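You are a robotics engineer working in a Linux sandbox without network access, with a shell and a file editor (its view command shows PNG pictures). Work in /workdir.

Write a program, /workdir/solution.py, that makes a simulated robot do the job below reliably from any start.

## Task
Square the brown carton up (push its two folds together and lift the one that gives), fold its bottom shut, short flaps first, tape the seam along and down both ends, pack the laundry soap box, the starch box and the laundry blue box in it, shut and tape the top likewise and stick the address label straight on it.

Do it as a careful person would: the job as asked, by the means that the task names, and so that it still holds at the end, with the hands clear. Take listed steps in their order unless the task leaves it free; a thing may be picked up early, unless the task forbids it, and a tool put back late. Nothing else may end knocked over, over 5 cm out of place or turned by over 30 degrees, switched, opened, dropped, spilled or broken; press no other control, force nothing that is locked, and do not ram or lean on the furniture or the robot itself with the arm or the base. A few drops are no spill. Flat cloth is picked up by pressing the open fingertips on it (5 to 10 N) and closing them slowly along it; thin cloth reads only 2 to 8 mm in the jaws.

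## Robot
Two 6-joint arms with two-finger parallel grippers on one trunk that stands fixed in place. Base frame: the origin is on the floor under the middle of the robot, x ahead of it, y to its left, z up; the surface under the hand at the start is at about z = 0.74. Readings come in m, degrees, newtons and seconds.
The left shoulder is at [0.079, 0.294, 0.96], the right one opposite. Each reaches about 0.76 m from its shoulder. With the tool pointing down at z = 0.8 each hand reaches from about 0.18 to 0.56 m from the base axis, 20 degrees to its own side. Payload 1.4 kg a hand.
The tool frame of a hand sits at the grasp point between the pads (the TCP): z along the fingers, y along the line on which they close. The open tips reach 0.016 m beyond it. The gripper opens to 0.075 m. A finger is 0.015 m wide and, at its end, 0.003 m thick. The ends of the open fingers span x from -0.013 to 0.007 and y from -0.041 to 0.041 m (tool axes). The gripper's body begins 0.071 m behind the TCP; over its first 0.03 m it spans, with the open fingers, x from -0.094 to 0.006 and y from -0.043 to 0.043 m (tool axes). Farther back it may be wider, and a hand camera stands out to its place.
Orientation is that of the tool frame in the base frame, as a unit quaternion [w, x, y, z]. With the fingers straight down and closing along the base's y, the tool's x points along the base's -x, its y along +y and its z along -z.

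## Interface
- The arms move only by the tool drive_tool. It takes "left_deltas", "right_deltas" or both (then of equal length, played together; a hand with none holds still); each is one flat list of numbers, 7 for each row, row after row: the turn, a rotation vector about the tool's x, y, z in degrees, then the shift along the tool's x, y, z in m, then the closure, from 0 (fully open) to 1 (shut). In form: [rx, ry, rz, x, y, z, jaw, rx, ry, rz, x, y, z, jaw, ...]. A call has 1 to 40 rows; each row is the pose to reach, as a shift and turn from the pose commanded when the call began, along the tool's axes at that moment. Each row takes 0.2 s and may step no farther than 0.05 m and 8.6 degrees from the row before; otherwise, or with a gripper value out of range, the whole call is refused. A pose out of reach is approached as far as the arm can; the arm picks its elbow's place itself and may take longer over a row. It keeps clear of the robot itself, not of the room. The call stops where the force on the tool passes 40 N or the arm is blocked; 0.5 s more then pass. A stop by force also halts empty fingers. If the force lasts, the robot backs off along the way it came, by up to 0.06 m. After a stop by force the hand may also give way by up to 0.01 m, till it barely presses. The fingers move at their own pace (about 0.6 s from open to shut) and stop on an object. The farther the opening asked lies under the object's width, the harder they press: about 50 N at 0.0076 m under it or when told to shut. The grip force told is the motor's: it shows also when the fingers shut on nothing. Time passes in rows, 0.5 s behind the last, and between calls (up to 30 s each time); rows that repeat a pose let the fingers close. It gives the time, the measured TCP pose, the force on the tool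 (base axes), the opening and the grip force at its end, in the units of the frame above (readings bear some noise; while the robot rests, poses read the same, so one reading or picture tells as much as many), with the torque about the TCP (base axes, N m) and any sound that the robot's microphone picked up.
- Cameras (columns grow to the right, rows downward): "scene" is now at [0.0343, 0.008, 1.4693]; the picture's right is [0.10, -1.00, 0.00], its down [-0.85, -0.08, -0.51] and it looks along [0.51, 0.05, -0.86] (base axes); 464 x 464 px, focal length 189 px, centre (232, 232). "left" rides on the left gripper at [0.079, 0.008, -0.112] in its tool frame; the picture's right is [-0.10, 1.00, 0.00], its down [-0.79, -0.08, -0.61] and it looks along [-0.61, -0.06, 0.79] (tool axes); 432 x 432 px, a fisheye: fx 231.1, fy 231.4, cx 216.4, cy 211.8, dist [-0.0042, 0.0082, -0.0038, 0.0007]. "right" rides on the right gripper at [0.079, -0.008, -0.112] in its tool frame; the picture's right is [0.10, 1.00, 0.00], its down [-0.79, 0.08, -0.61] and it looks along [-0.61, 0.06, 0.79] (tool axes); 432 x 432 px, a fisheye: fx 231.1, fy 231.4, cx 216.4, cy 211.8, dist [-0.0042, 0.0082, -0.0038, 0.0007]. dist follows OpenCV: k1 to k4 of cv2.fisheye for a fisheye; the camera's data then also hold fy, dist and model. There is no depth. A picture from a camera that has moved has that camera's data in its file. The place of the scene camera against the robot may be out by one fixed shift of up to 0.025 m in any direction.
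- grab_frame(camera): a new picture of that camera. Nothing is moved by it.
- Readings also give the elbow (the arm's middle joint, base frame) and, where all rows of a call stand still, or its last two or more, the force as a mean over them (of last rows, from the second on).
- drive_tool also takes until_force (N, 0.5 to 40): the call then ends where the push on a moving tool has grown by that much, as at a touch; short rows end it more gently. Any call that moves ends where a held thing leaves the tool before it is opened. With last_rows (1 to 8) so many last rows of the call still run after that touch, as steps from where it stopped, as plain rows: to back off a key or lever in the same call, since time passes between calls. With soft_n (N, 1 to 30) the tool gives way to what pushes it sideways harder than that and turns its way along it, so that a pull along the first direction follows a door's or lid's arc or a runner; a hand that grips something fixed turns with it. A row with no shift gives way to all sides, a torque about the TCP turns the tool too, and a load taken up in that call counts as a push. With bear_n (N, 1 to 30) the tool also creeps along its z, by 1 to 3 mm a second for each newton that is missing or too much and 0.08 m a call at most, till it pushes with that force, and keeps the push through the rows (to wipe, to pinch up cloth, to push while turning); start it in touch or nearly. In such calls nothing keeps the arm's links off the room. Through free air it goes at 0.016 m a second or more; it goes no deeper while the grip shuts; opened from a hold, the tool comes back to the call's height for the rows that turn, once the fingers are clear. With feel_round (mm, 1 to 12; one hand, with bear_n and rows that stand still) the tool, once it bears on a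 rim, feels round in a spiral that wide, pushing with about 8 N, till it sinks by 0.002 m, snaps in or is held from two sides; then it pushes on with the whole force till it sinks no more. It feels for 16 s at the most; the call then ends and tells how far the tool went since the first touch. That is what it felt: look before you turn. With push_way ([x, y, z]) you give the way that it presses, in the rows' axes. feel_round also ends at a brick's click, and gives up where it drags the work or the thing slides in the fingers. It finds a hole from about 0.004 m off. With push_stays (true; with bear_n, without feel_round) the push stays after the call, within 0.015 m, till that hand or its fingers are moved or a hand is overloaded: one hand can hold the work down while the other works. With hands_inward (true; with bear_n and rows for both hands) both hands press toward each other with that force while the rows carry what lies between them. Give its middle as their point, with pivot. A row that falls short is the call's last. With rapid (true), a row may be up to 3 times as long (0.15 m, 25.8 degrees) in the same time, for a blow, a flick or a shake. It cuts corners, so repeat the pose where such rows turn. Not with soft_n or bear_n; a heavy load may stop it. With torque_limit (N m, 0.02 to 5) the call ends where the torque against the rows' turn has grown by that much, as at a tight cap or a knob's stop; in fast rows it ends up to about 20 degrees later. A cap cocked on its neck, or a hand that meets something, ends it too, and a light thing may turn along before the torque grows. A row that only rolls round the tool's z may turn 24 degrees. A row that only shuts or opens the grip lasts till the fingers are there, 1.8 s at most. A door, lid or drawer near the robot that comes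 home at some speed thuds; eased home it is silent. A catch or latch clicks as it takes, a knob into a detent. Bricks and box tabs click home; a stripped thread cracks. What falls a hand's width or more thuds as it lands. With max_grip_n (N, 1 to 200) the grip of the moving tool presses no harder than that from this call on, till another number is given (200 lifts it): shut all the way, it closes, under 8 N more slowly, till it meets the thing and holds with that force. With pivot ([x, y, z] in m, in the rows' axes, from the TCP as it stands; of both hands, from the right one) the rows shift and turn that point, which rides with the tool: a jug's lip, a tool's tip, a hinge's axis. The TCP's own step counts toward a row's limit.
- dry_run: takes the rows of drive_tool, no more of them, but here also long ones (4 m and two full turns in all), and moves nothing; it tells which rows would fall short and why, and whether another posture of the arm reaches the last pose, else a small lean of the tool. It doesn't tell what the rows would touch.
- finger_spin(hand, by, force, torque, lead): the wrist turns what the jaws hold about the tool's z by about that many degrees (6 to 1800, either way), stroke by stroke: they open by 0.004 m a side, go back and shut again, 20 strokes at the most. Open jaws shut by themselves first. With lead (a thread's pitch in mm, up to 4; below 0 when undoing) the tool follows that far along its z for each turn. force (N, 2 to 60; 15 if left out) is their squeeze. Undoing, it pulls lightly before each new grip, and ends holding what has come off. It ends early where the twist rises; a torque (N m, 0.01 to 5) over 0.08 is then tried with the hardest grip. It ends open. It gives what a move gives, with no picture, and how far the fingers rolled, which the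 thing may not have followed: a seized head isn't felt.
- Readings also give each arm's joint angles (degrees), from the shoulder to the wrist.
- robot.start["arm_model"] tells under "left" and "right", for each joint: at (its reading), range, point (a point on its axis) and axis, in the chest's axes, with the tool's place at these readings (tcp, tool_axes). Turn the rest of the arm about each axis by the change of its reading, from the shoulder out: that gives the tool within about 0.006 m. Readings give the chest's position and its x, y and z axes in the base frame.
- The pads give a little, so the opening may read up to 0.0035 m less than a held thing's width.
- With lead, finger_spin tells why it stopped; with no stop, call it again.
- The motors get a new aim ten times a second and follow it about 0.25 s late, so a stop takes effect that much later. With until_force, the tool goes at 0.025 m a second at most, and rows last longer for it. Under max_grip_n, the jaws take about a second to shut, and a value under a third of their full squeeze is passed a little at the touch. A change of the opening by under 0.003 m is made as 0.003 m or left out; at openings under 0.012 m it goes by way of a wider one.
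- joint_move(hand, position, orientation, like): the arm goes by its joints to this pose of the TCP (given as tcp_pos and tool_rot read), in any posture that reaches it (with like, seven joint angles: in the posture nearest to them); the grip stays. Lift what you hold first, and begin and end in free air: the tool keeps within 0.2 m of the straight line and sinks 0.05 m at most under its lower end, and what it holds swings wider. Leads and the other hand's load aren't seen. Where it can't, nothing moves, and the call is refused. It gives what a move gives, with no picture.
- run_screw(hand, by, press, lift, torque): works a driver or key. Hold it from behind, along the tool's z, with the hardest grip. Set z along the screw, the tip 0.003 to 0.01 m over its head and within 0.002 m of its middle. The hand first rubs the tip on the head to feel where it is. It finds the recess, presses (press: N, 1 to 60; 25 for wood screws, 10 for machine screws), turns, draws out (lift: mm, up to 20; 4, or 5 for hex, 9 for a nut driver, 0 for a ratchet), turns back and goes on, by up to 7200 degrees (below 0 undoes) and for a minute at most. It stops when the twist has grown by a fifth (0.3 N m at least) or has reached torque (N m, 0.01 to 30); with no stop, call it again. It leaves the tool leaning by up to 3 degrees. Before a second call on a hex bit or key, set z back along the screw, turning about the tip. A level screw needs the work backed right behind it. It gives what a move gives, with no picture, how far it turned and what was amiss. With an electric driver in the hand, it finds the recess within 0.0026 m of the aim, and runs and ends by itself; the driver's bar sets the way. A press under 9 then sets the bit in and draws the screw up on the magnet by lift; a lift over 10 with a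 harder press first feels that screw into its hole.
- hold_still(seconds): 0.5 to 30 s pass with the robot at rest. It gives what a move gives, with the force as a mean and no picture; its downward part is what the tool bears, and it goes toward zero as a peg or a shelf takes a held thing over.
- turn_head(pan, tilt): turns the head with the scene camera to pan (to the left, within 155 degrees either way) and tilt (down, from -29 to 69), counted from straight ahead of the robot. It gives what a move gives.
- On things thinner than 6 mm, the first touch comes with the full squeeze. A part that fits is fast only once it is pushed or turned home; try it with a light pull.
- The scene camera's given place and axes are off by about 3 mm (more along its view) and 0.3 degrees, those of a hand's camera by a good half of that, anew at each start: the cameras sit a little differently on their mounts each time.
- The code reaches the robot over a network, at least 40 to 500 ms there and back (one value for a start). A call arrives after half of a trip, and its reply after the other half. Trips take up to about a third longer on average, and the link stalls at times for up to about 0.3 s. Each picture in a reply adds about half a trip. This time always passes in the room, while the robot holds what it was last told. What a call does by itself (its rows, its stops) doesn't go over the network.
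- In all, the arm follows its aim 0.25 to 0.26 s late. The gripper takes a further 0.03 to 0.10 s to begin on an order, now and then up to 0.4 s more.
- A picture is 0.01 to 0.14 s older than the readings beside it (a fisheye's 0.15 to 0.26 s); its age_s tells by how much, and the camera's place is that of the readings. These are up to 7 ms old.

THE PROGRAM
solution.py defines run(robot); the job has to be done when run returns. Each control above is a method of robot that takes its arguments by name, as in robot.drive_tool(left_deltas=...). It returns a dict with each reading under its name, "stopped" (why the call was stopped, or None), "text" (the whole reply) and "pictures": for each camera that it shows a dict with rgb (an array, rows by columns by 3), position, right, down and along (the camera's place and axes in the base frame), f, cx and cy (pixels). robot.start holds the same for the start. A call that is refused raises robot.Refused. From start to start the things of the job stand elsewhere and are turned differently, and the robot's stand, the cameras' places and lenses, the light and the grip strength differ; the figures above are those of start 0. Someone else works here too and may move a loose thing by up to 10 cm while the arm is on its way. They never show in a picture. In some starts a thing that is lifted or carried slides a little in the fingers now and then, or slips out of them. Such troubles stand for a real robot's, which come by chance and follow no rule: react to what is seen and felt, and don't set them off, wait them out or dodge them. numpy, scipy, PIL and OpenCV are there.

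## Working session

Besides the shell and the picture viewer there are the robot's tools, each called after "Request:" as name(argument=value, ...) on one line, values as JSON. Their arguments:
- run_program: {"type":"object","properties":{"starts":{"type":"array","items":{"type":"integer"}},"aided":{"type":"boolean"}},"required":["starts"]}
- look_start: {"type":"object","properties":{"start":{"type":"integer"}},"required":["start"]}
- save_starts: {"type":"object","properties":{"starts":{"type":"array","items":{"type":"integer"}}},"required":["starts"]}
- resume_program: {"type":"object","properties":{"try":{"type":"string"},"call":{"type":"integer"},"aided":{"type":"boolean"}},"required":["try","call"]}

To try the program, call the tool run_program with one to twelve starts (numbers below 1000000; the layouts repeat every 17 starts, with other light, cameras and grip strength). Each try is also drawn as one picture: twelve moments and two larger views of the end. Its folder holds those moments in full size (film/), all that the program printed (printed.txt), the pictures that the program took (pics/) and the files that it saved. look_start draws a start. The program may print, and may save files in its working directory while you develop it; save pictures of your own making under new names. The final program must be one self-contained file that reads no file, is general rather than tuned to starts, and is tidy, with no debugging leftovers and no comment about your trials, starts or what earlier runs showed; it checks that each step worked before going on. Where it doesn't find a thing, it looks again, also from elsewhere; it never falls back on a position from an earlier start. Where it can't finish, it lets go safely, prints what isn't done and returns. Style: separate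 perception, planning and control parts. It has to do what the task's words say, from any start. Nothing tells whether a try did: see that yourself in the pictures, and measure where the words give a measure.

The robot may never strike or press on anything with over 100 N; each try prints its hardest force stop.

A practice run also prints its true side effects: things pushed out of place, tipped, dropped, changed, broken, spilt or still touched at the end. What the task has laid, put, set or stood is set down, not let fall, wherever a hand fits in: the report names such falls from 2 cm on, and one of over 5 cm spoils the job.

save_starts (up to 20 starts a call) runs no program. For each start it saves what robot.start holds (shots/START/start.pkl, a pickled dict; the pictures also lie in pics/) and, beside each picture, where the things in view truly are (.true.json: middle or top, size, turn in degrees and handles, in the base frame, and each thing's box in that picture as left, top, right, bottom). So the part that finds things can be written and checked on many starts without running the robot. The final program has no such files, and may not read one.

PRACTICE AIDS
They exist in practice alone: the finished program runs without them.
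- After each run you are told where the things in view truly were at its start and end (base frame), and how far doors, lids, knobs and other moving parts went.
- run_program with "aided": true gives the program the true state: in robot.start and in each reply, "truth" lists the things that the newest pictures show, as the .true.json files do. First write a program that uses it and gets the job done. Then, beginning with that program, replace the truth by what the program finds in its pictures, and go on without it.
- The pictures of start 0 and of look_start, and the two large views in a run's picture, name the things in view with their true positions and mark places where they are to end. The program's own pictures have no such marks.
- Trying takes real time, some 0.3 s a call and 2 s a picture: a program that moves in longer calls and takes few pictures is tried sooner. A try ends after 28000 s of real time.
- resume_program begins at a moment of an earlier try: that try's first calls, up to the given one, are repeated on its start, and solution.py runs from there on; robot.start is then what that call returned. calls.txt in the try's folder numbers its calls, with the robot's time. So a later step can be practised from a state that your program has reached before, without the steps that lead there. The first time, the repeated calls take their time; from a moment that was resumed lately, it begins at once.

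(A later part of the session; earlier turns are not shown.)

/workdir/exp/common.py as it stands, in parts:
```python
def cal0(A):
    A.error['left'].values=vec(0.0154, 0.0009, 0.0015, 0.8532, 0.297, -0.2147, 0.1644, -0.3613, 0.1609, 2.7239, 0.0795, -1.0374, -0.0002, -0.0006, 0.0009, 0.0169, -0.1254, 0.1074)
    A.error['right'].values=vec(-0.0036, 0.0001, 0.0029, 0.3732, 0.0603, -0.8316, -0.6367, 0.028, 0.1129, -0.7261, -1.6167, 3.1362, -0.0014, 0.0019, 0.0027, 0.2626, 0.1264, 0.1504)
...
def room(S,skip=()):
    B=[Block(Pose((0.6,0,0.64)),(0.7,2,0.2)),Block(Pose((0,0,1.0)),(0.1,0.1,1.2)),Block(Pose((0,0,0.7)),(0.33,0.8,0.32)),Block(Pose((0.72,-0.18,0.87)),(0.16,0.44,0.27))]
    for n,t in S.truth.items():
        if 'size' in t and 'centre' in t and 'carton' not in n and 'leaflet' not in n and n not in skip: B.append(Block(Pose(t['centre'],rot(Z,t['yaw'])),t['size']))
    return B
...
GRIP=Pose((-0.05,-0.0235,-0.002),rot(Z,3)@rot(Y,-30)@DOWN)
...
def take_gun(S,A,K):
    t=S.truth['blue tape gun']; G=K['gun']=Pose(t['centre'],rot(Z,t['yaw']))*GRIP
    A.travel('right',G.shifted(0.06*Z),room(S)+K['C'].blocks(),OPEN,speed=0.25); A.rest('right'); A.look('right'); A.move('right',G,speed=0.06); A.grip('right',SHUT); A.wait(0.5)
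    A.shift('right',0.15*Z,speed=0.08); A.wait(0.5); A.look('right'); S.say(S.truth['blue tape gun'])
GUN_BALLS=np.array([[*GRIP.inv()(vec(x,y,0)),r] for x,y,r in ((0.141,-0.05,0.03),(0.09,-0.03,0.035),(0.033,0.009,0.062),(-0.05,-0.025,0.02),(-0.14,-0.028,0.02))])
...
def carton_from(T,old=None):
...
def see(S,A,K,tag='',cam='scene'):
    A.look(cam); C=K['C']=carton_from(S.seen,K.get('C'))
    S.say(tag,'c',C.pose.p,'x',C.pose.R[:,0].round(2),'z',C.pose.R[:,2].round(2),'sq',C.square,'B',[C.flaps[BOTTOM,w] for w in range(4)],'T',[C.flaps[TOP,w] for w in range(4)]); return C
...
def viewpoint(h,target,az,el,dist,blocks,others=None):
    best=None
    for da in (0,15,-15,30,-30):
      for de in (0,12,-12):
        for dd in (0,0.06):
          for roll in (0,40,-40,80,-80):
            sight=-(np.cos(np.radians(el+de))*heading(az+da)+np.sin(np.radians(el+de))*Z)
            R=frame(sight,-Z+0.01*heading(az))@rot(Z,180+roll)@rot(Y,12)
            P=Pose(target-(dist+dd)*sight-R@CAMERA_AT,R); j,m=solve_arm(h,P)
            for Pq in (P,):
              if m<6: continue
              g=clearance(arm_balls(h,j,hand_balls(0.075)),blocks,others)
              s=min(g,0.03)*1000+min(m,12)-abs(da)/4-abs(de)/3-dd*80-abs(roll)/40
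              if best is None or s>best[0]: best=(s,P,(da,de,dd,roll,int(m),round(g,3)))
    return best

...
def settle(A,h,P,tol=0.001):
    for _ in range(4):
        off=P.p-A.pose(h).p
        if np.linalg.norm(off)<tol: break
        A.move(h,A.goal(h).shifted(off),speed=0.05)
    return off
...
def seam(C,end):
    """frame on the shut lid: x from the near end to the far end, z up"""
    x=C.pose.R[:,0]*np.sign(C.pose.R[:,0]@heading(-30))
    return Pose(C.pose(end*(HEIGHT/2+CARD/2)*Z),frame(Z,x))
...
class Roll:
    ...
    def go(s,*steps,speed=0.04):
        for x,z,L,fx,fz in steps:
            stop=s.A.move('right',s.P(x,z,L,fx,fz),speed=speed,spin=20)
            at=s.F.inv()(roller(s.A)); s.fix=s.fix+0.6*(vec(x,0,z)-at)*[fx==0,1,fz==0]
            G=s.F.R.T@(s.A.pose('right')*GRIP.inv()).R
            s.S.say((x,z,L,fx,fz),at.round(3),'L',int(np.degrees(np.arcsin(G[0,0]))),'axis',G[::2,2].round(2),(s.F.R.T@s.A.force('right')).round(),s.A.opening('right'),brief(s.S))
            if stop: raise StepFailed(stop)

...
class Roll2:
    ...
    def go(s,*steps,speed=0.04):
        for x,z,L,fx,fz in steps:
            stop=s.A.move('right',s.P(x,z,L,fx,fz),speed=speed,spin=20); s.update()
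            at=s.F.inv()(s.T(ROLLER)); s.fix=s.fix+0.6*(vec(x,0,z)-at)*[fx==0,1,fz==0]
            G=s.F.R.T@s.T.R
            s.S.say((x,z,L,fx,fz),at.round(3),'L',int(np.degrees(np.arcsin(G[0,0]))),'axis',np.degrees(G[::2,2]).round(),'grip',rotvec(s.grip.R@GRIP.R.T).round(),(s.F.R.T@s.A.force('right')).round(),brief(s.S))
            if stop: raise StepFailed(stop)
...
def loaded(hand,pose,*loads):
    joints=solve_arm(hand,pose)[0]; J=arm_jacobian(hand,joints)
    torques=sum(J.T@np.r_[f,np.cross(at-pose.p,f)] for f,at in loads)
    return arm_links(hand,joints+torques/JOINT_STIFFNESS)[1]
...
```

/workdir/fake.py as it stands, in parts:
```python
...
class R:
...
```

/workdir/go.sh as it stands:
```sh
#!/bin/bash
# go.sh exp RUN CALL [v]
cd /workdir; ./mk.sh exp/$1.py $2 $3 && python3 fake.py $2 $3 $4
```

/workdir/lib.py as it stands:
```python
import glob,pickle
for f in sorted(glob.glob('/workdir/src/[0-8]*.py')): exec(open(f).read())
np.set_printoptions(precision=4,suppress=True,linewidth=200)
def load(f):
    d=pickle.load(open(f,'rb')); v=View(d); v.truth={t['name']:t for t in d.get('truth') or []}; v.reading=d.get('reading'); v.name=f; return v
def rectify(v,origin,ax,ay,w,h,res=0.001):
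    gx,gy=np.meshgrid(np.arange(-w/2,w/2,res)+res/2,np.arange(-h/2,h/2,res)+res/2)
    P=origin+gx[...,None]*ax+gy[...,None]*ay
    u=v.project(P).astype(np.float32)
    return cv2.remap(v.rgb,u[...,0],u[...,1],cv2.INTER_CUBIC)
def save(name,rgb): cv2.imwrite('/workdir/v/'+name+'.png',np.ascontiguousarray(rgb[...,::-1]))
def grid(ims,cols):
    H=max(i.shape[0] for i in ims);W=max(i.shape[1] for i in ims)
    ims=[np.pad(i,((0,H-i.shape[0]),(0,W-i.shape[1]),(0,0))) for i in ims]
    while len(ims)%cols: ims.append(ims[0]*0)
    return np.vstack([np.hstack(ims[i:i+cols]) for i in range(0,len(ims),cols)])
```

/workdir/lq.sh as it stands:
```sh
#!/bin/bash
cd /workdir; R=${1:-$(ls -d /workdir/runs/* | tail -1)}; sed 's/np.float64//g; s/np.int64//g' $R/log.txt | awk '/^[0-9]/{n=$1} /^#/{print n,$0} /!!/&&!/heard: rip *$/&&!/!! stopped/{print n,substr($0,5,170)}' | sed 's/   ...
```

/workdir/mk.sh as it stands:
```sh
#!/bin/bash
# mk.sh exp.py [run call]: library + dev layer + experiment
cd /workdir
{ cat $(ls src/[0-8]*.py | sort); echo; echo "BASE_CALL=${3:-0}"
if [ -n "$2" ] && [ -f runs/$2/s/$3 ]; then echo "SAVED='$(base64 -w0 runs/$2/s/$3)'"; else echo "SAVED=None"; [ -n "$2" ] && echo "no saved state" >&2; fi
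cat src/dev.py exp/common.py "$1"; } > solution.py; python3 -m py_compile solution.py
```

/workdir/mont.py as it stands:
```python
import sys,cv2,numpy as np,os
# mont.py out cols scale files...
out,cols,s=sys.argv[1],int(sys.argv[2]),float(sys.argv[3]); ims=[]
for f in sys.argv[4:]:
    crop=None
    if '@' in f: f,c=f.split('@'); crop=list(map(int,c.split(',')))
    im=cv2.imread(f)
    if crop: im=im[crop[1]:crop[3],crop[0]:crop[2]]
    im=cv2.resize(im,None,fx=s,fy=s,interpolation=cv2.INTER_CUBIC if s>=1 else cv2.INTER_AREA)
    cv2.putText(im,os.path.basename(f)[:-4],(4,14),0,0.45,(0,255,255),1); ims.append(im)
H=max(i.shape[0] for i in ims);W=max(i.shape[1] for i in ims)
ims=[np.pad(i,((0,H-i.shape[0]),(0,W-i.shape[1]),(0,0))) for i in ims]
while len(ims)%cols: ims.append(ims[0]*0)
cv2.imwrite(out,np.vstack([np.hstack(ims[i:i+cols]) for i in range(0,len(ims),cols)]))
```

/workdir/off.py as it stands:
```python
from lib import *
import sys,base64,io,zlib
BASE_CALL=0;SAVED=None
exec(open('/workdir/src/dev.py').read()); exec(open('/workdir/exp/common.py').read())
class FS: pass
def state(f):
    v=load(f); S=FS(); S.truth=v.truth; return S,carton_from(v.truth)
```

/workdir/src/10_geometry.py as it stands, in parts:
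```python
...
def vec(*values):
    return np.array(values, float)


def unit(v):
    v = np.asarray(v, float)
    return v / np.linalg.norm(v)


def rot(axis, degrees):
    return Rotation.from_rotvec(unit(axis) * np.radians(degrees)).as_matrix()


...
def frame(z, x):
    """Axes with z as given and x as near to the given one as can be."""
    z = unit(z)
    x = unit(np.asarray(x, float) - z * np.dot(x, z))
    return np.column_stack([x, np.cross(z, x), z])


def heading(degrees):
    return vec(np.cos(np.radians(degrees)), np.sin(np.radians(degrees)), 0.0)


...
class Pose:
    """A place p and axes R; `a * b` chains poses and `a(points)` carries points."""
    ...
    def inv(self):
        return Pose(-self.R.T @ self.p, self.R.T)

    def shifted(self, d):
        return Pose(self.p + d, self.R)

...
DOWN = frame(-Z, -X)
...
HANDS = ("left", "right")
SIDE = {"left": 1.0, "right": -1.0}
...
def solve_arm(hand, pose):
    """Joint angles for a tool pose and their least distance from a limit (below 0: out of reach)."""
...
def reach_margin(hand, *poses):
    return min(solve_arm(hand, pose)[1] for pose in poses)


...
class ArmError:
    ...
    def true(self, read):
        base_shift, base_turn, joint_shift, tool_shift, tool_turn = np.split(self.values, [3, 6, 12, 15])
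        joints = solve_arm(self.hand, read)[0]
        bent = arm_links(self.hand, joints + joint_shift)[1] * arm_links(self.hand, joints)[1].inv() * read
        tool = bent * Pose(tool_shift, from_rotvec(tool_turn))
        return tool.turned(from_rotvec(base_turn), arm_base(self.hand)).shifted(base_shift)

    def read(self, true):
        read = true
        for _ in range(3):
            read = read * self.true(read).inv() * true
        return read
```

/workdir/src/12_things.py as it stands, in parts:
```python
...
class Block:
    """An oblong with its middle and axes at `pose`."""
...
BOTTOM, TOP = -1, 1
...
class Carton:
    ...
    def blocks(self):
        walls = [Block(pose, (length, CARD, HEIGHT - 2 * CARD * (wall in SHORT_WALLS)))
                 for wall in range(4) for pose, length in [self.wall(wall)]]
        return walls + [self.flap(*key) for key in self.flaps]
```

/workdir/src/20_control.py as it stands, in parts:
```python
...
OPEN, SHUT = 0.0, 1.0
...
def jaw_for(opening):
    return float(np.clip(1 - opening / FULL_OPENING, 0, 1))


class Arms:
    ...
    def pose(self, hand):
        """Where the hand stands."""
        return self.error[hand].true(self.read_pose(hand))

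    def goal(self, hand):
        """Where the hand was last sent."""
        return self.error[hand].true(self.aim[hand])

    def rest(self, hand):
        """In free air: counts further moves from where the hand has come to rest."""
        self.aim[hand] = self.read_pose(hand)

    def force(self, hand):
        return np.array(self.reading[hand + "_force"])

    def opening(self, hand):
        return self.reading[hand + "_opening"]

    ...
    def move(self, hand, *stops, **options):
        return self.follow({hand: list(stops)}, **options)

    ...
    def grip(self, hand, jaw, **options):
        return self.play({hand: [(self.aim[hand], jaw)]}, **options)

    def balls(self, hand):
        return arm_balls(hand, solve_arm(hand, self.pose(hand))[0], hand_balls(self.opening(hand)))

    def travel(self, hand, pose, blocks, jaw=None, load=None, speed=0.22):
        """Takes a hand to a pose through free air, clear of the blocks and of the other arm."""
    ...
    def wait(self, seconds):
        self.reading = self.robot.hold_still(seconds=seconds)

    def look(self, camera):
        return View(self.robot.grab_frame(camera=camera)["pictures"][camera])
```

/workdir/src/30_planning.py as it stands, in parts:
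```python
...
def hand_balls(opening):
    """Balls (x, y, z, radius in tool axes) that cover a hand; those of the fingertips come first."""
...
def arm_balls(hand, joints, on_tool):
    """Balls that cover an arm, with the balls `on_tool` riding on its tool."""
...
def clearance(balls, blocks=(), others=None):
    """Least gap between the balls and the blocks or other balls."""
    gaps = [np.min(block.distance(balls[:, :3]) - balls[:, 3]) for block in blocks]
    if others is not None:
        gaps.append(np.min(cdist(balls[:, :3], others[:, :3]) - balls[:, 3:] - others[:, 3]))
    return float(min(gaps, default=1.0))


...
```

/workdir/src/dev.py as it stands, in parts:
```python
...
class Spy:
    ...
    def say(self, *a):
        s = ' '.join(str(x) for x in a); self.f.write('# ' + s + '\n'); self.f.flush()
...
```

```bash
cd /workdir; ./lq.sh
```

```text
230 # fix [0.014 -0.0033 0.0039]
230 # (-90 62 33)
233 # c [0.4687 -0.156 0.8591] x [0.98 -0.18 0. ] z [0. -0. -1.] sq 87.2 B [90.0 90.3 90.0 90.3] T [0.0 0.6 0.2 1.1]
235 # (-0.096 0.012 42 -2 -4) [-0.094 0. 0.012] L 40 ax [1. -1.] fix [0.013 -0.003 0.004] [2. -1. 2.] [0.485 -0.086 0.859] 
237 # (-0.098 0.012 48 -2 -1) [-0.099 0.002 0.012] L 45 ax [1. -2.] fix [0.013 -0.005 0.004] [0. -0. -1.] [0.485 -0.086 0.859] 
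239 # (-0.106 0.014 53 -2 0) [-0.106 0.002 0.013] L 50 ax [1. -2.] fix [0.013 -0.006 0.004] [1. -0. -3.] [0.485 -0.086 0.859] 
241 # (-0.118 0.012 56 -2 0) [-0.114 0.005 0.02 ] L 55 ax [2. -2.] fix [0.011 -0.009 -0. ] [2. -1. -2.] [0.485 -0.086 0.859] 
243 # (-0.122 0.0 57 -1 -1) [-0.117 -0.004 0.001] L 56 ax [1. -2.] fix [0.008 -0.006 -0.001] [1. 0. -2.] [0.485 -0.086 0.859] 
245 # (-0.12 -0.008 57 0 -2) [-0.12 -0.008 -0.015] L 55 ax [-0. -0.] fix [0.008 -0.001 0.004] [0. -1. -3.] [0.485 -0.086 0.859] 
247 # (-0.116 -0.01 57 3 -2) [-0.115 -0.004 -0.02 ] L 54 ax [-0. -0.] fix [0.008 0.002 0.01 ] [-4. -1. -5.] [0.485 -0.086 0.859] 
249 # (-0.116 -0.025 56 4 -2) [-0.116 -0.001 -0.024] L 54 ax [-0. -0.] fix [0.008 0.002 0.01 ] [-3. -1. -1.] [0.485 -0.086 0.859] 
251 # (-0.116 -0.04 55 4 -2) [-0.117 -0.001 -0.041] L 52 ax [-0. 0.] fix [0.008 0.003 0.011] [-3. -1. -2.] [0.485 -0.086 0.859] heard: rip
253 # (-0.116 -0.055 53 4 -2) [-0.117 -0.001 -0.056] L 50 ax [-1. 0.] fix [0.008 0.004 0.011] [-4. -1. -3.] [0.485 -0.086 0.859] heard: rip
254 # c [0.4688 -0.156 0.8591] x [0.98 -0.18 0. ] z [0. -0. -1.] sq 87.2 B [90.0 90.2 90.0 90.3] T [0.0 0.6 0.2 1.1]
256 # (-0.116 -0.06 48 4 -1) [-0.115 0.003 -0.055] L 46 ax [1. -0.] fix [0.008 0.002 0.008] [-7. 0. -5.] [0.485 -0.086 0.859] 
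257 !! heard: snap rip snap
258 # (-0.117 -0.06 42 5 0) [-0.11 0.005 -0.048] L 41 ax [-0. -1.] fix [0.008 -0.001 0.001] [-8. -1. -7.] [0.488 -0.089 0.859] heard: snap rip snap
260 # (-0.12 -0.06 36 6 0) [-0.104 0.005 -0.048] L 38 ax [-0. -2.] fix [0.008 -0.003 -0.006] [-9. 0. -6.] [0.494 -0.09 0.859] 
262 # (-0.123 -0.06 30 6 0) [-0.099 0.005 -0.05 ] L 34 ax [-0. -2.] fix [0.008 -0.006 -0.012] [-8. 1. -6.] [0.5 -0.091 0.859] y 
263 # c [0.4869 -0.1614 0.859 ] x [0.99 -0.14 -0. ] z [-0. 0. -1.] sq 87.2 B [90.0 90.2 90.0 90.3] T [0.0 0.6 0.2 1.2]
```

```bash
cd /workdir; cat >> exp/common.py <<'E'
def put_gun(S,A,K):
    h='right'; G=K['gun']; C=K['C']
    A.travel(h,G.shifted(0.05*Z),room(S,['blue tape gun'])+C.blocks(),load=GUN_BALLS)
    A.move(h,loaded(h,G.shifted(0.01*Z),(5*Z,(G*GRIP.inv()).p)),G.shifted(-0.002*Z),speed=0.04); A.grip(h,jaw_for(0.05)); A.move(h,G.shifted(0.07*Z),speed=0.1); A.look(h); S.say(S.truth['blue tape gun'])
def view_with(S,A,h,target,az,el,dist=0.17):
    B=room(S)+S.keep['C'].blocks(); v=viewpoint(h,target,az,el,dist,B,A.balls(HANDS[h=='left']))
    if v is None: return S.say('no view')
    A.travel(h,v[1],B,OPEN); A.wait(0.5); return A.look(h)
def park(S,A,h,jaw=OPEN): A.travel(h,Pose((0.25,0.42*SIDE[h],1.0),DOWN),room(S)+S.keep['C'].blocks(),jaw)
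E
cat > exp/e42.py <<'E'
def main(S,A,K):
    cal0(A); S.end='b'; C=K['C']; R=K['R']
    R.go((-0.135,-0.045,42,0,0,'xz'),(-0.14,0.0,35,0,0,'xz'),(-0.13,0.06,25,0,0,'xz'))
    A.move('left',A.pose('left').shifted(0.05*Z)); A.rest('left'); C=see(S,A,K); park(S,A,'left')
    put_gun(S,A,K); F=seam(C,BOTTOM)
    view_with(S,A,'right',F(vec(0.104,0,-0.03)),-50,40,0.15)
    park(S,A,'right'); view_with(S,A,'left',F(vec(-0.104,0,-0.03)),150,35,0.2)
    park(S,A,'left'); see(S,A,K)
E
./mk.sh exp/e42.py 055_start0 258
cat > t27.py <<'E'
from off import *
def squeeze_pose(h,c,u,phi,a,cam,d=0.074):
    f=unit(np.cross(u,Z)); s=SIDE[h]
    dd=np.cos(np.radians(phi))*f-np.sin(np.radians(phi))*Z
    z=np.cos(np.radians(a))*dd-s*np.sin(np.radians(a))*u
    return Pose(c+s*(d+0.005)*u-0.016*z,frame(z,-cam*s*u))
table=[Block(Pose((0.6,0,0.64)),(0.7,2,0.2))]
for place,hd in (((0.47,-0.157),-11),((0.42,-0.22),-20),((0.5,-0.26),-30),((0.4,-0.1),5)):
    u=heading(hd+90); out=''
    for h in HANDS:
        best=[]
        for a in (30,45,55,65,75,85):
          for cam in (1,-1):
            for p0 in range(-30,61,15):
                P=[squeeze_pose(h,vec(*place,z),u,p0+t,a,cam) for t,z in ((0,0.86),(45,0.9),(90,0.844))]
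                sol=[solve_arm(h,p) for p in P]; m=min(s[1] for s in sol)
                if m>0: best.append((int(m),a,cam,p0,int(1000*min(clearance(arm_balls(h,s[0],hand_balls(0.055)),table) for s in sol))))
        out+=f'\n   {h} {sorted(best)[::-1][:5]}'
    print(place,hd,out)
E
python3 t27.py
```

```text
(0.47, -0.157) -11 
   left [(15, 75, -1, 15, 34), (11, 85, -1, 0, 6), (11, 75, -1, 30, 38), (11, 65, -1, 15, 60), (10, 85, -1, 15, 8)]
   right [(15, 65, 1, 15, 40), (10, 65, 1, 30, 34), (10, 55, 1, 15, 58), (9, 55, 1, 30, 51), (8, 75, -1, 15, 34)]
(0.42, -0.22) -20 
   left [(14, 75, -1, 15, 34), (11, 85, -1, -15, 8), (11, 75, -1, 0, 32), (10, 85, -1, 0, 6), (9, 85, -1, 15, 8)]
   right [(16, 55, 1, 30, 51), (15, 45, 1, 30, 68), (13, 65, 1, 30, 29), (10, 65, 1, 15, 40), (8, 65, -1, 30, 62)]
(0.5, -0.26) -30 
   left []
   right [(21, 65, 1, 30, 35), (18, 55, 1, 30, 51), (16, 65, -1, 30, 62), (14, 45, 1, 30, 68), (12, 75, -1, 30, 38)]
(0.4, -0.1) 5 
   left [(28, 45, -1, 30, 83), (22, 55, -1, 45, 77), (18, 55, -1, 30, 83), (17, 65, -1, 45, 65), (17, 45, -1, 45, 78)]
   right [(17, 55, 1, 15, 58), (8, 65, 1, 15, 39), (8, 45, 1, 15, 67), (4, 55, 1, 30, 51), (3, 65, 1, 30, 26)]
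```

Request:
resume_program(try="055_start0", call=258, aided=true)

```text
start 0: the program ran to its end; ended at 405 s after 23 calls; force stops 0; side effects: none; picture: runs/056_start0/film.png
truly, at the start (base frame, m): brown carton middle [0.445, -0.088, 0.742], turned -88.0 degrees; laundry soap box middle [0.358, 0.17, 0.755], turned -145.0 degrees; brown carton inside top [0.403, -0.09, 0.813], turned -88.0 degrees; starch box middle [0.535, 0.088, 0.758], turned -168.0 degrees; laundry blue box middle [0.346, 0.267, 0.757], turned 44.0 degrees; address label middle [0.499, 0.217, 0.815], turned -71.0 degrees; brown carton left bottom flap middle [0.364, -0.061, 0.748], turned to 0.0 degrees (shut 90.0, open 0.0); label feeder middle [0.523, 0.225, 0.777], turned -71.0 degrees; brown carton front bottom flap middle [0.361, -0.092, 0.742], turned to 0.0 degrees (shut 90.0, open 0.0); brown carton left wall middle [0.444, -0.058, 0.748], turned to 2.0 degrees (shut 90.0, open 0.0); brown carton back bottom flap middle [0.366, -0.231, 0.751], turned to 0.0 degrees (shut 90.0, open 0.0); brown carton back wall middle [0.45, -0.228, 0.751], turned to 178.0 degrees (shut 90.0, open 0.0); brown carton left top flap middle [0.524, -0.055, 0.748], turned to 0.0 degrees (shut 90.0, open 0.0); brown carton front top flap middle [0.529, -0.085, 0.742], turned to 0.0 degrees (shut 90.0, open 0.0); brown carton back top flap middle [0.534, -0.225, 0.751], turned to 0.0 degrees (shut 90.0, open 0.0)
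truly, at the end (base frame, m): brown carton middle [0.484, -0.06, 0.859], turned 172.0 degrees; laundry soap box middle [0.358, 0.17, 0.755], turned -145.0 degrees; brown carton inside top [0.475, -0.131, 0.901], turned 172.0 degrees; starch box middle [0.535, 0.088, 0.758], turned -168.0 degrees; laundry blue box middle [0.346, 0.267, 0.757], turned 44.0 degrees; address label middle [0.499, 0.217, 0.815], turned -71.0 degrees; brown carton back wall middle [0.459, -0.201, 0.859], turned to 92.8 degrees (shut 90.0, open 0.0); brown carton back bottom flap middle [0.464, -0.166, 0.907], turned to 90.1 degrees (shut 90.0, open 0.0); brown carton right bottom flap middle [0.406, -0.123, 0.903], turned to 90.0 degrees (shut 90.0, open 0.0); blue tape gun middle [0.496, -0.461, 0.769], turned 8.0 degrees; brown carton right wall middle [0.371, -0.117, 0.859], turned to 87.2 degrees (shut 90.0, open 0.0); brown carton back top flap middle [0.459, -0.202, 0.775], turned to -0.5 degrees (shut 90.0, open 0.0); brown carton right top flap middle [0.371, -0.117, 0.779], turned to 0.2 degrees (shut 90.0, open 0.0); label feeder middle [0.523, 0.225, 0.777], turned -71.0 degrees; brown carton front bottom flap middle [0.479, -0.095, 0.907], turned to 90.3 degrees (shut 90.0, open 0.0)
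truly, parts that move: brown carton left bottom flap turns from 90 (shut) to 0 (open) degrees: 0 at the start, 0 to 90 on the way, 90 at the end; brown carton front bottom flap turns from 90 (shut) to 0 (open) degrees: 0 at the start, 0 to 90.3 on the way, 90.3 at the end; brown carton left wall turns from 90 (shut) to 0 (open) degrees: 2 at the start, 2 to 87.2 on the way, 87.2 at the end; brown carton back bottom flap turns from 90 (shut) to 0 (open) degrees: 0 at the start, 0 to 90.3 on the way, 90.1 at the end; brown carton back wall turns from 90 (shut) to 0 (open) degrees: 178 at the start, 92.8 to 178 on the way, 92.8 at the end; brown carton left top flap turns from 90 (shut) to 0 (open) degrees: 0 at the start, 0 to 0 on the way, 0 at the end; brown carton front top flap turns from 90 (shut) to 0 (open) degrees: 0 at the start, 0 to 5.6 on the way, 0.9 at the end; brown carton back top flap turns from 90 (shut) to 0 (open) degrees: 0 at the start, -10.7 to 0.5 on the way, -0.5 at the end
```

```bash
cd /workdir; ./lq.sh; R=$(ls -d runs/* | tail -1); python3 mont.py v/a.png 3 1.2 $R/k/*left.png $(ls $R/k/*right.png | tail -1) $(ls $R/k/*scene.png | tail -1)
```

```text
260 # (-0.135 -0.045 42 0 0) [-0.121 -0.002 -0.038] L 43 ax [-1. -1.] fix [-0. 0.001 -0.003] [1. -0. -6.] [0.488 -0.089 0.859] 
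262 # (-0.14 0.0 35 0 0) [-0.139 0.004 0.002] L 36 ax [0. -1.] fix [-0.001 -0.002 -0.004] [-1. 1. -6.] [0.488 -0.089 0.859] 
264 # (-0.13 0.06 25 0 0) [-0.128 -0.001 0.058] L 26 ax [-1. -1.] fix [-0.002 -0.002 -0.003] [-2. -1. -7.] [0.488 -0.089 0.859] 
266 # c [0.4738 -0.1595 0.8591] x [0.99 -0.15 0. ] z [0. -0. -1.] sq 87.2 B [90.0 90.1 90.0 90.3] T [0.0 0.6 0.2 1.1]
272 # {'name': 'blue tape gun' 'centre': [0.496 -0.461 0.769] 'size': [0.307 0.125 0.058] 'yaw': 8.0 'tilt': 0 'foot_top_z': [0.74 0.798] 'handles': [[0.405 -0.491 0.769]]}
281 # c [0.4717 -0.1305 0.8591] x [0.99 -0.13 0. ] z [0. 0. -1.] sq 87.2 B [90.0 90.1 90.0 90.3] T [0.0 -0.5 0.2 1.1]
```

View /workdir/v/a.png

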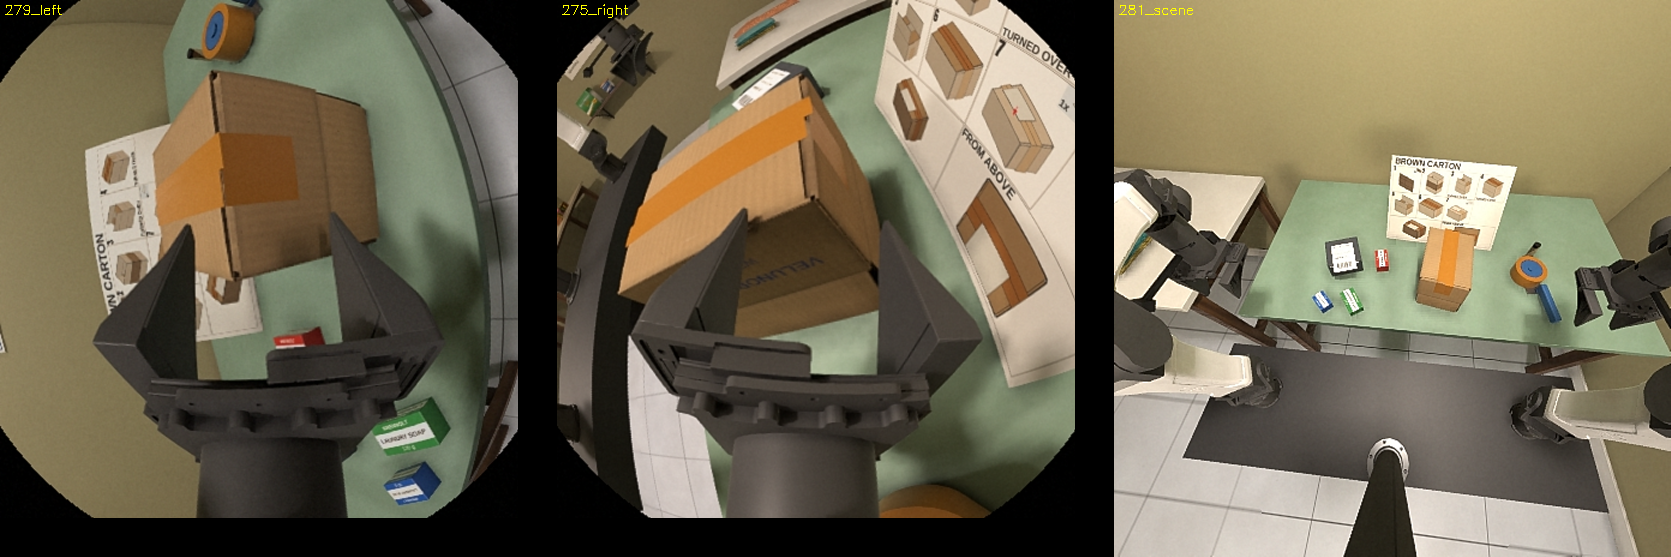

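```bash
cd /workdir; cat > t28.py <<'E'
from off import *
C=None
for f in sorted(glob.glob('runs/056_start0/k/*.pkl')):
    v=load(f); C=carton_from(v.truth,C) or C
    if C: print(f[-14:],C.pose.p.round(3),end='; ')
E
python3 t28.py; grep -A1 "^26[6-9]\|^270" runs/056_start0/log.txt | cut -c1-150
```

```text
/260_right.pkl [ 0.474 -0.16   0.859]; /262_right.pkl [ 0.474 -0.16   0.859]; /264_right.pkl [ 0.474 -0.16   0.859]; /266_scene.pkl [ 0.474 -0.16   0.859]; /272_right.pkl [ 0.474 -0.159  0.859]; /275_right.pkl [ 0.476 -0.123  0.859]; k/279_left.pkl [ 0.472 -0.13   0.859]; /281_scene.pkl [ 0.472 -0.13   0.859]; 266 grab_frame {'camera': 'scene'} t=None stop=None
#  c [ 0.4738 -0.1595  0.8591] x [ 0.99 -0.15  0.  ] z [ 0. -0. -1.] sq 87.2 B [90.0, 90.1, 90.0, 90.3] T [0.0, 0.6, 0.2, 1.1]
267 drive_tool {'left_deltas': 16} t=370.9 stop=None
     L p=[0.2451, 0.4267, 0.995] F=[3.0, 1.0, 0.9] o=0.0745
268 drive_tool {'right_deltas': 23} t=376.4 stop=None
     R p=[0.4338, -0.4793, 0.8094] F=[-0.7, 0.8, -3.5] o=0.0217
269 drive_tool {'right_deltas': 8} t=378.7 stop=None
     R p=[0.4529, -0.4843, 0.7681] F=[-2.4, 1.4, 2.2] o=0.022
270 drive_tool {'right_deltas': 1} t=379.8 stop=None
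     R p=[0.446, -0.4812, 0.7642] F=[-1.6, 1.6, 0.4] o=0.0497
```

```bash
cd /workdir; sed -i 's/              s=min(g,0.03)\*1000+min(m,12)/              if g<0.025: continue\n              s=min(g,0.03)*1000+min(m,12)/' exp/common.py; cat > exp/e43.py <<'E'
def main(S,A,K):
    cal0(A); t=S.truth['address label']; c=vec(*t['centre']); S.say(t,S.truth['label feeder'])
    view_with(S,A,'left',c,t['yaw']-90,25,0.2)
    view_with(S,A,'left',c-0.02*Z,t['yaw']-160,12,0.2)
    view_with(S,A,'left',c,t['yaw']-90,70,0.2)
    view_with(S,A,'right',vec(0.70,-0.13,0.85),200,35,0.25) if 0 else None
    view_with(S,A,'left',vec(0.70,-0.05,0.84),150,35,0.22)
    park(S,A,'left')
E
./go.sh e43 056_start0 281 v
```

```text
# {'name': 'address label', 'centre': [0.499, 0.217, 0.815], 'size': [0.076, 0.114, 0.0], 'yaw': -71.0, 'tilt': 0, 'foot_top_z': [0.814, 0.816]} {'name': 'label feeder', 'centre': [0.523, 0.225, 0.777
```

Request:
resume_program(try="056_start0", call=281, aided=true)

```text
start 0: the program ran to its end; ended at 440 s after 13 calls; force stops 0; side effects: none; picture: runs/057_start0/film.png
truly, at the start (base frame, m): brown carton middle [0.445, -0.088, 0.742], turned -88.0 degrees; laundry soap box middle [0.358, 0.17, 0.755], turned -145.0 degrees; brown carton inside top [0.403, -0.09, 0.813], turned -88.0 degrees; starch box middle [0.535, 0.088, 0.758], turned -168.0 degrees; laundry blue box middle [0.346, 0.267, 0.757], turned 44.0 degrees; address label middle [0.499, 0.217, 0.815], turned -71.0 degrees; brown carton left bottom flap middle [0.364, -0.061, 0.748], turned to 0.0 degrees (shut 90.0, open 0.0); label feeder middle [0.523, 0.225, 0.777], turned -71.0 degrees; brown carton front bottom flap middle [0.361, -0.092,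 0.742], turned to 0.0 degrees (shut 90.0, open 0.0); brown carton left wall middle [0.444, -0.058, 0.748], turned to 2.0 degrees (shut 90.0, open 0.0); brown carton back bottom flap middle [0.366, -0.231, 0.751], turned to 0.0 degrees (shut 90.0, open 0.0); brown carton back wall middle [0.45, -0.228, 0.751], turned to 178.0 degrees (shut 90.0, open 0.0); brown carton left top flap middle [0.524, -0.055, 0.748], turned to 0.0 degrees (shut 90.0, open 0.0); brown carton front top flap middle [0.529, -0.085, 0.742], turned to 0.0 degrees (shut 90.0, open 0.0); brown carton back top flap middle [0.534, -0.225, 0.751], turned to 0.0 degrees (shut 90.0, open 0.0)
truly, at the end (base frame, m): brown carton middle [0.484, -0.06, 0.859], turned 172.0 degrees; laundry soap box middle [0.358, 0.17, 0.755], turned -145.0 degrees; brown carton inside top [0.475, -0.131, 0.901], turned 172.0 degrees; starch box middle [0.535, 0.088, 0.758], turned -168.0 degrees; laundry blue box middle [0.346, 0.267, 0.757], turned 44.0 degrees; address label middle [0.499, 0.217, 0.815], turned -71.0 degrees; brown carton back wall middle [0.459, -0.201, 0.859], turned to 92.8 degrees (shut 90.0, open 0.0); brown carton back bottom flap middle [0.464, -0.166, 0.907], turned to 90.1 degrees (shut 90.0, open 0.0); brown carton right bottom flap middle [0.406, -0.123, 0.903], turned to 90.0 degrees (shut 90.0, open 0.0); blue tape gun middle [0.496, -0.461, 0.769], turned 8.0 degrees; brown carton right wall middle [0.371, -0.117, 0.859], turned to 87.2 degrees (shut 90.0, open 0.0); brown carton back top flap middle [0.459, -0.202, 0.775], turned to -0.5 degrees (shut 90.0, open 0.0); brown carton right top flap middle [0.371, -0.117, 0.779], turned to 0.2 degrees (shut 90.0, open 0.0); label feeder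 middle [0.523, 0.225, 0.777], turned -71.0 degrees; brown carton front bottom flap middle [0.479, -0.095, 0.907], turned to 90.3 degrees (shut 90.0, open 0.0); brown carton left wall middle [0.572, -0.144, 0.859], turned to 87.2 degrees (shut 90.0, open 0.0)
truly, parts that move: brown carton left bottom flap turns from 90 (shut) to 0 (open) degrees: 0 at the start, 0 to 0 on the way, 0 at the end; brown carton front bottom flap turns from 90 (shut) to 0 (open) degrees: 0 at the start, 0 to 90.3 on the way, 90.3 at the end; brown carton left wall turns from 90 (shut) to 0 (open) degrees: 2 at the start, 2 to 87.2 on the way, 87.2 at the end; brown carton back bottom flap turns from 90 (shut) to 0 (open) degrees: 0 at the start, 0 to 90.2 on the way, 90.1 at the end; brown carton back wall turns from 90 (shut) to 0 (open) degrees: 178 at the start, 92.8 to 178 on the way, 92.8 at the end; brown carton left top flap turns from 90 (shut) to 0 (open) degrees: 0 at the start, 0 to 0 on the way, 0 at the end; brown carton front top flap turns from 90 (shut) to 0 (open) degrees: 0 at the start, 0 to 5.6 on the way, 0.9 at the end; brown carton back top flap turns from 90 (shut) to 0 (open) degrees: 0 at the start, -0.5 to 0 on the way, -0.5 at the end
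```

```bash
cd /workdir; ./lq.sh; R=$(ls -d runs/* | tail -1); python3 mont.py v/a.png 2 1.6 $R/k/*left.png
```

```text
 # {'name': 'address label' 'centre': [0.499 0.217 0.815] 'size': [0.076 0.114 0.0] 'yaw': -71.0 'tilt': 0 'foot_top_z': [0.814 0.816]} {'name': 'label feeder' 'centre': [0.523 0.225 0.777] 'size': [0
```

View /workdir/v/a.png

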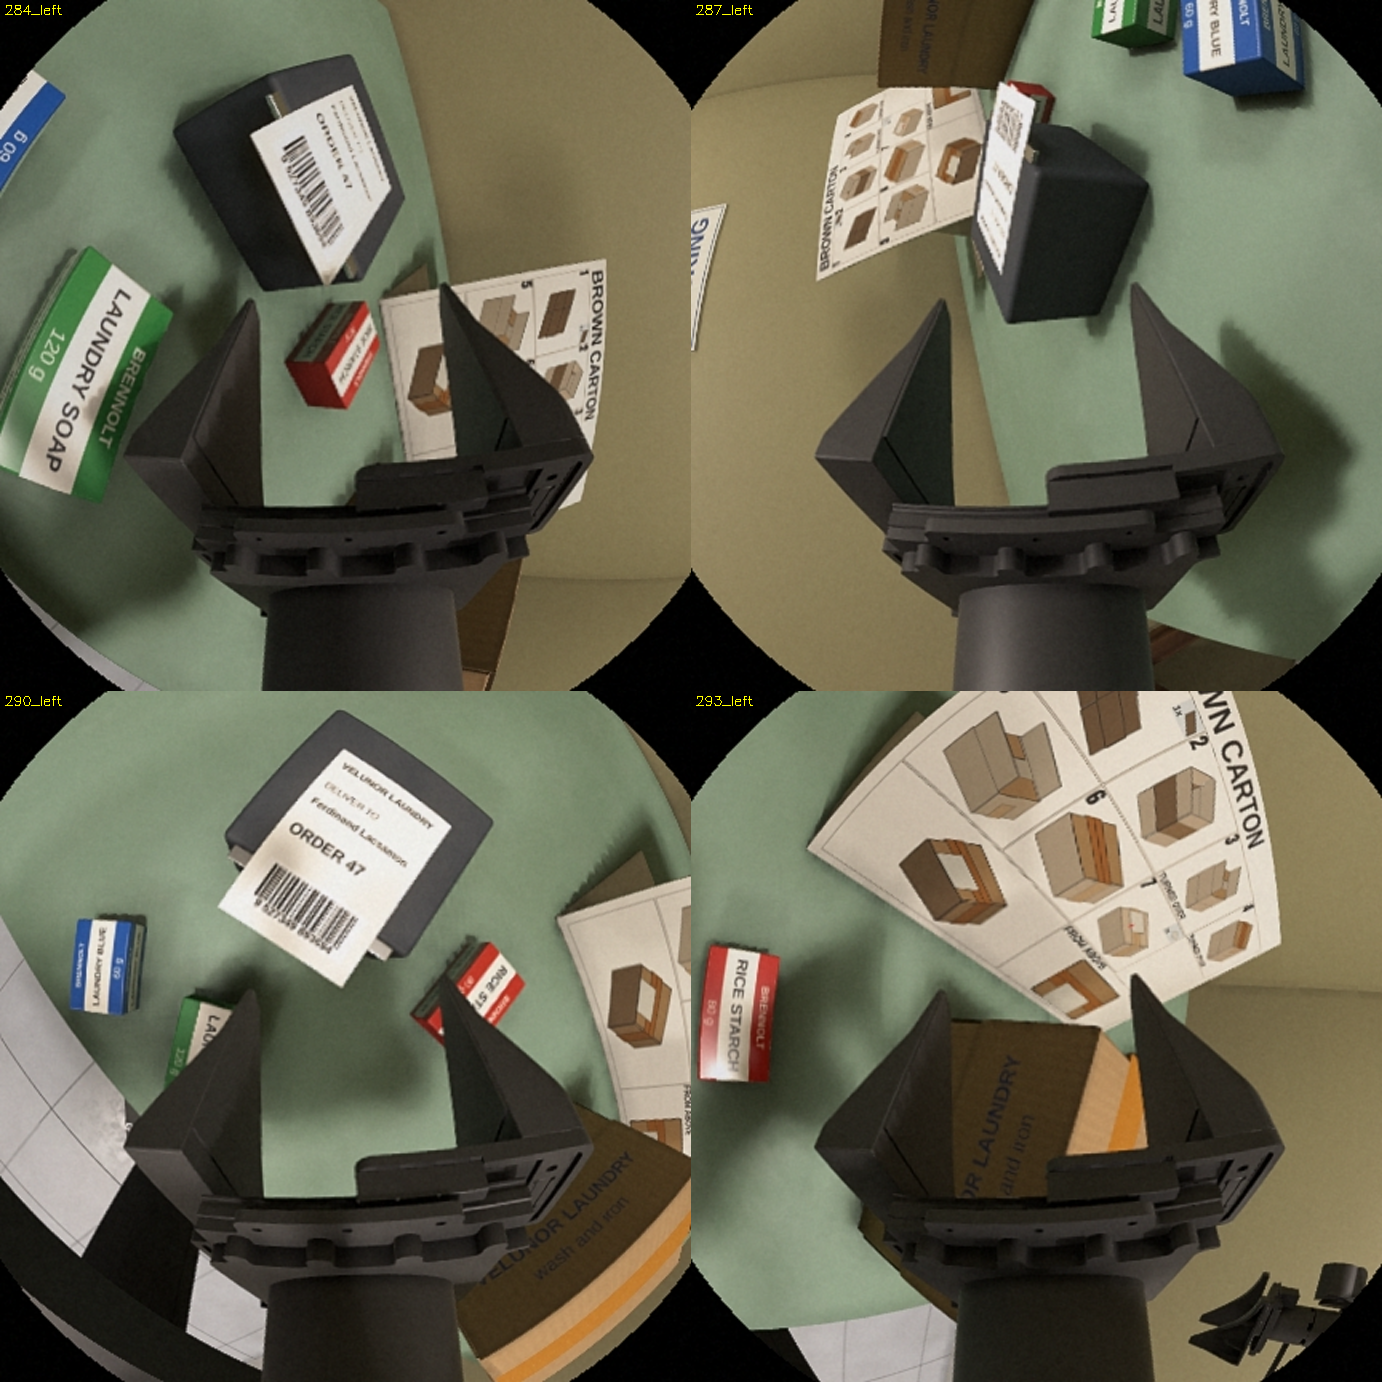

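```bash
cd /workdir; python3 - <<'E'
import json,glob
d=json.load(open(sorted(glob.glob('shots/0/pics/*scene.true.json'))[0])); d=d if isinstance(d,list) else d.get('things',d)
print([t['name'] for t in d if 'carton' not in t['name'] or 'inside' in t['name']])
for i in range(17):
    T={}
    for f in glob.glob(f'shots/{i}/pics/*.true.json'):
        d=json.load(open(f)); d=d if isinstance(d,list) else d.get('things',d)
        for t in d: T[t['name']]=t
    g=lambda n: (T[n]['centre'][:2],int(T[n]['yaw'])) if n in T else None
    print(i,'label',g('address label'),'leaf',g('leaflet'),'carton',g('brown carton'))
E
cat > exp/e44.py <<'E'
def main(S,A,K):
    cal0(A); h='left'; C=K['C']; t=S.truth['address label']; L=Pose(t['centre'],rot(Z,t['yaw']))
    B=room(S,['address label','laundry soap box','laundry blue box'])+C.blocks()
    opts=[(reach_margin(h,P,P*Pose(-0.04*Z)),s,tilt,P) for s in (1,-1) for tilt in (8,) for R in [rot(L.R[:,0],-tilt)@frame(L.R[:,1],s*L.R[:,0])] for P in [Pose(L(vec(0,-0.057+0.012,0))-0.016*R[:,2],R)]]
    S.say([o[:3] for o in opts]); P=max(opts,key=lambda o:o[0])[-1]
    A.travel(h,P*Pose(-0.05*Z)*Pose(),room(S,['address label'])+C.blocks(),jaw_for(0.03)); settle(A,h,P*Pose(-0.05*Z)); A.look(h)
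    A.move(h,A.goal(h)*Pose(0.05*Z),speed=0.04); settle(A,h,P); A.look(h); A.grip(h,SHUT); A.look(h); S.say(S.truth['address label'],A.opening(h))
    G=A.goal(h)
    for d in (vec(0,-0.01,0.005),vec(0,-0.03,0.02),vec(0,-0.06,0.05),vec(0,-0.06,0.13)):
        A.move(h,G.shifted(L.R@d),speed=0.03); A.look('scene'); S.say(d,S.truth['address label'],A.force(h))
    A.look(h); view_with(S,A,'right',vec(*S.truth['address label']['centre']),-90,30,0.3)
E
./go.sh e44 056_start0 281 v | head -3
```

```text
['laundry soap box', 'brown carton inside', 'starch box', 'laundry blue box', 'address label', 'label feeder']
0 label ([0.499, 0.217], -71) leaf None carton ([0.445, -0.088], -88)
1 label ([0.57, 0.127], -57) leaf None carton None
2 label ([0.546, -0.096], -78) leaf None carton ([0.452, -0.293], -93)
3 label ([0.58, 0.116], -66) leaf None carton ([0.382, -0.169], -62)
4 label ([0.588, 0.15], -97) leaf None carton ([0.47, -0.187], -85)
5 label ([0.597, 0.08], -90) leaf None carton ([0.431, -0.103], -56)
6 label ([0.566, 0.073], -90) leaf None carton None
7 label ([0.559, 0.081], -119) leaf None carton ([0.397, -0.125], -75)
8 label ([0.598, 0.075], -120) leaf None carton ([0.44, -0.169], -70)
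9 label ([0.52, 0.222], -98) leaf ([0.682, -0.115], -95) carton ([0.389, -0.046], -104)
10 label ([0.483, 0.223], -53) leaf None carton ([0.333, 0.02], -66)
11 label ([0.636, 0.173], -95) leaf None carton None
12 label ([0.58, 0.06], -90) leaf None carton ([0.47, -0.18], -90)
13 label ([0.566, 0.174], -89) leaf None carton ([0.493, -0.137], -77)
14 label ([0.505, 0.065], -85) leaf None carton ([0.337, -0.164], -75)
15 label ([0.58, 0.085], -99) leaf None carton None
16 label ([0.7, -0.056], -102) leaf None carton ([0.504, -0.197], -83)
# [(-26.158913246463925, 1, 8), (0.16859292388357972, -1, 8)]
# {'name': 'address label', 'centre': [0.499, 0.217, 0.815], 'size': [0.076, 0.114, 0.0], 'yaw': -71.0, 'tilt': 0, 'foot_top_z': [0.814, 0.816]} 0.003
# [ 0.    -0.01   0.005] {'name': 'address label', 'centre': [0.499, 0.217, 0.815], 'size': [0.076, 0.114, 0.0], 'yaw': -71.0, 'tilt': 0, 'foot_top_z': [0.814, 0.816]} [-0.1 -0.4 -0.9]Exception ignored on flushing sys.stdout:
BrokenPipeError: [Errno 32] Broken pipe
```

```bash
cd /workdir; cat >> exp/common.py <<'E'
def label_grip(yaw,tilt,s):
    z=np.cos(np.radians(tilt))*heading(90+yaw)-np.sin(np.radians(tilt))*Z; R=frame(z,s*heading(yaw))
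    return Pose(vec(-0.038+0.016,-0.057+0.011,0)-0.012*z,R)
E
cat > t29.py <<'E'
from off import *
for c,y in (((0.499,0.217),-71),((0.483,0.223),-53),((0.52,0.222),-98),((0.7,-0.056),-102),((0.598,0.075),-120),((0.57,0.127),-57)):
    L=Pose((*c,0.815),rot(Z,y)); print(c,y,[(yaw,[int(reach_margin('left',L*label_grip(yaw,5,s),L*label_grip(yaw,5,s)*Pose(-0.04*Z))) for s in (1,-1)]) for yaw in (0,-20,-35,-50,-65,-80)])
for c,hd in (((0.47,-0.157),-11),((0.42,-0.22),-20),((0.5,-0.26),-30),((0.4,-0.1),5)):
    L=Pose((*c,0.843),rot(Z,hd))*Pose((0,0.03,0),rot(Z,-90)); print(c,hd,[(yaw,[int(reach_margin('left',L*label_grip(yaw,10,s),L*label_grip(yaw,10,s)*Pose(-0.04*Z))) for s in (1,-1)]) for yaw in (0,-20,-35,-50,-65,-80)])
E
python3 t29.py
```

```text
(0.499, 0.217) -71 [(0, [-41, -15]), (-20, [-55, -41]), (-35, [-47, -53]), (-50, [-29, -52]), (-65, [-8, -35]), (-80, [6, -9])]
(0.483, 0.223) -53 [(0, [-9, 4]), (-20, [-46, -17]), (-35, [-59, -39]), (-50, [-56, -56]), (-65, [-39, -59]), (-80, [-17, -46])]
(0.52, 0.222) -98 [(0, [-41, -42]), (-20, [-22, -42]), (-35, [-2, -26]), (-50, [6, -2]), (-65, [-6, -47]), (-80, [-51, -25])]
(0.7, -0.056) -102 [(0, [18, 27]), (-20, [20, 18]), (-35, [28, 19]), (-50, [16, 23]), (-65, [-26, 18]), (-80, [-75, -1])]
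(0.598, 0.075) -120 [(0, [-5, -11]), (-20, [10, -4]), (-35, [19, 8]), (-50, [5, -7]), (-65, [-109, -40]), (-80, [-173, -93])]
(0.57, 0.127) -57 [(0, [4, 8]), (-20, [-11, 6]), (-35, [-21, -8]), (-50, [-22, -18]), (-65, [-15, -22]), (-80, [-2, -18])]
(0.47, -0.157) -11 [(0, [16, 31]), (-20, [4, 13]), (-35, [5, 5]), (-50, [12, 4]), (-65, [25, 11]), (-80, [22, 9])]
(0.42, -0.22) -20 [(0, [17, 33]), (-20, [8, 15]), (-35, [9, 8]), (-50, [17, 8]), (-65, [30, 16]), (-80, [21, 8])]
(0.5, -0.26) -30 [(0, [23, 33]), (-20, [25, 24]), (-35, [32, 24]), (-50, [37, 19]), (-65, [16, 10]), (-80, [-39, -13])]
(0.4, -0.1) 5 [(0, [-25, 9]), (-20, [1, 20]), (-35, [-13, 2]), (-50, [-16, -11]), (-65, [-8, -16]), (-80, [6, -10])]
```

```bash
cd /workdir; python3 - <<'E'
s=open('exp/common.py').read()
s=s.replace("return Pose(vec(-0.038+0.016,-0.057+0.011,0)-0.012*z,R)","return Pose(vec(np.clip(yaw/30,-1,1)*0.022,-0.057+0.009,0)-0.012*z,R)")
open('exp/common.py','w').write(s)
E
cat > t29.py <<'E'
from off import *
def best(h,L,tilt): return max((int(reach_margin(h,L*label_grip(yaw,tilt,s),L*label_grip(yaw,tilt,s)*Pose(-0.035*Z))),yaw,s) for s in (1,-1) for yaw in range(-80,81,10))
for c,y in (((0.499,0.217),-71),((0.483,0.223),-53),((0.52,0.222),-98),((0.7,-0.056),-102),((0.598,0.075),-120),((0.57,0.127),-57),((0.505,0.065),-85)):
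    L=Pose((*c,0.815),rot(Z,y)); print(c,y,[(t,best('left',L,t)) for t in (0,10,20,30)],best('right',L,5))
E
python3 t29.py
```

```text
(0.499, 0.217) -71 [(0, (-5, 20, -1)), (10, (15, 10, -1)), (20, (31, 0, -1)), (30, (36, 0, -1))] (31, 0, 1)
(0.483, 0.223) -53 [(0, (-9, 0, -1)), (10, (16, -10, -1)), (20, (26, -20, -1)), (30, (33, -10, -1))] (33, -20, 1)
(0.52, 0.222) -98 [(0, (-4, 50, -1)), (10, (18, -40, 1)), (20, (31, 30, -1)), (30, (39, 30, -1))] (31, 30, 1)
(0.7, -0.056) -102 [(0, (24, -40, 1)), (10, (34, -40, 1)), (20, (41, -40, 1)), (30, (39, -30, 1))] (33, 70, -1)
(0.598, 0.075) -120 [(0, (13, -40, 1)), (10, (26, 40, -1)), (20, (42, -20, 1)), (30, (49, 30, -1))] (31, 30, 1)
(0.57, 0.127) -57 [(0, (6, 0, -1)), (10, (21, -20, -1)), (20, (35, -20, -1)), (30, (48, -80, 1))] (29, -30, 1)
(0.505, 0.065) -85 [(0, (3, 20, -1)), (10, (18, 0, -1)), (20, (32, 0, -1)), (30, (40, 0, -1))] (19, 80, -1)
```

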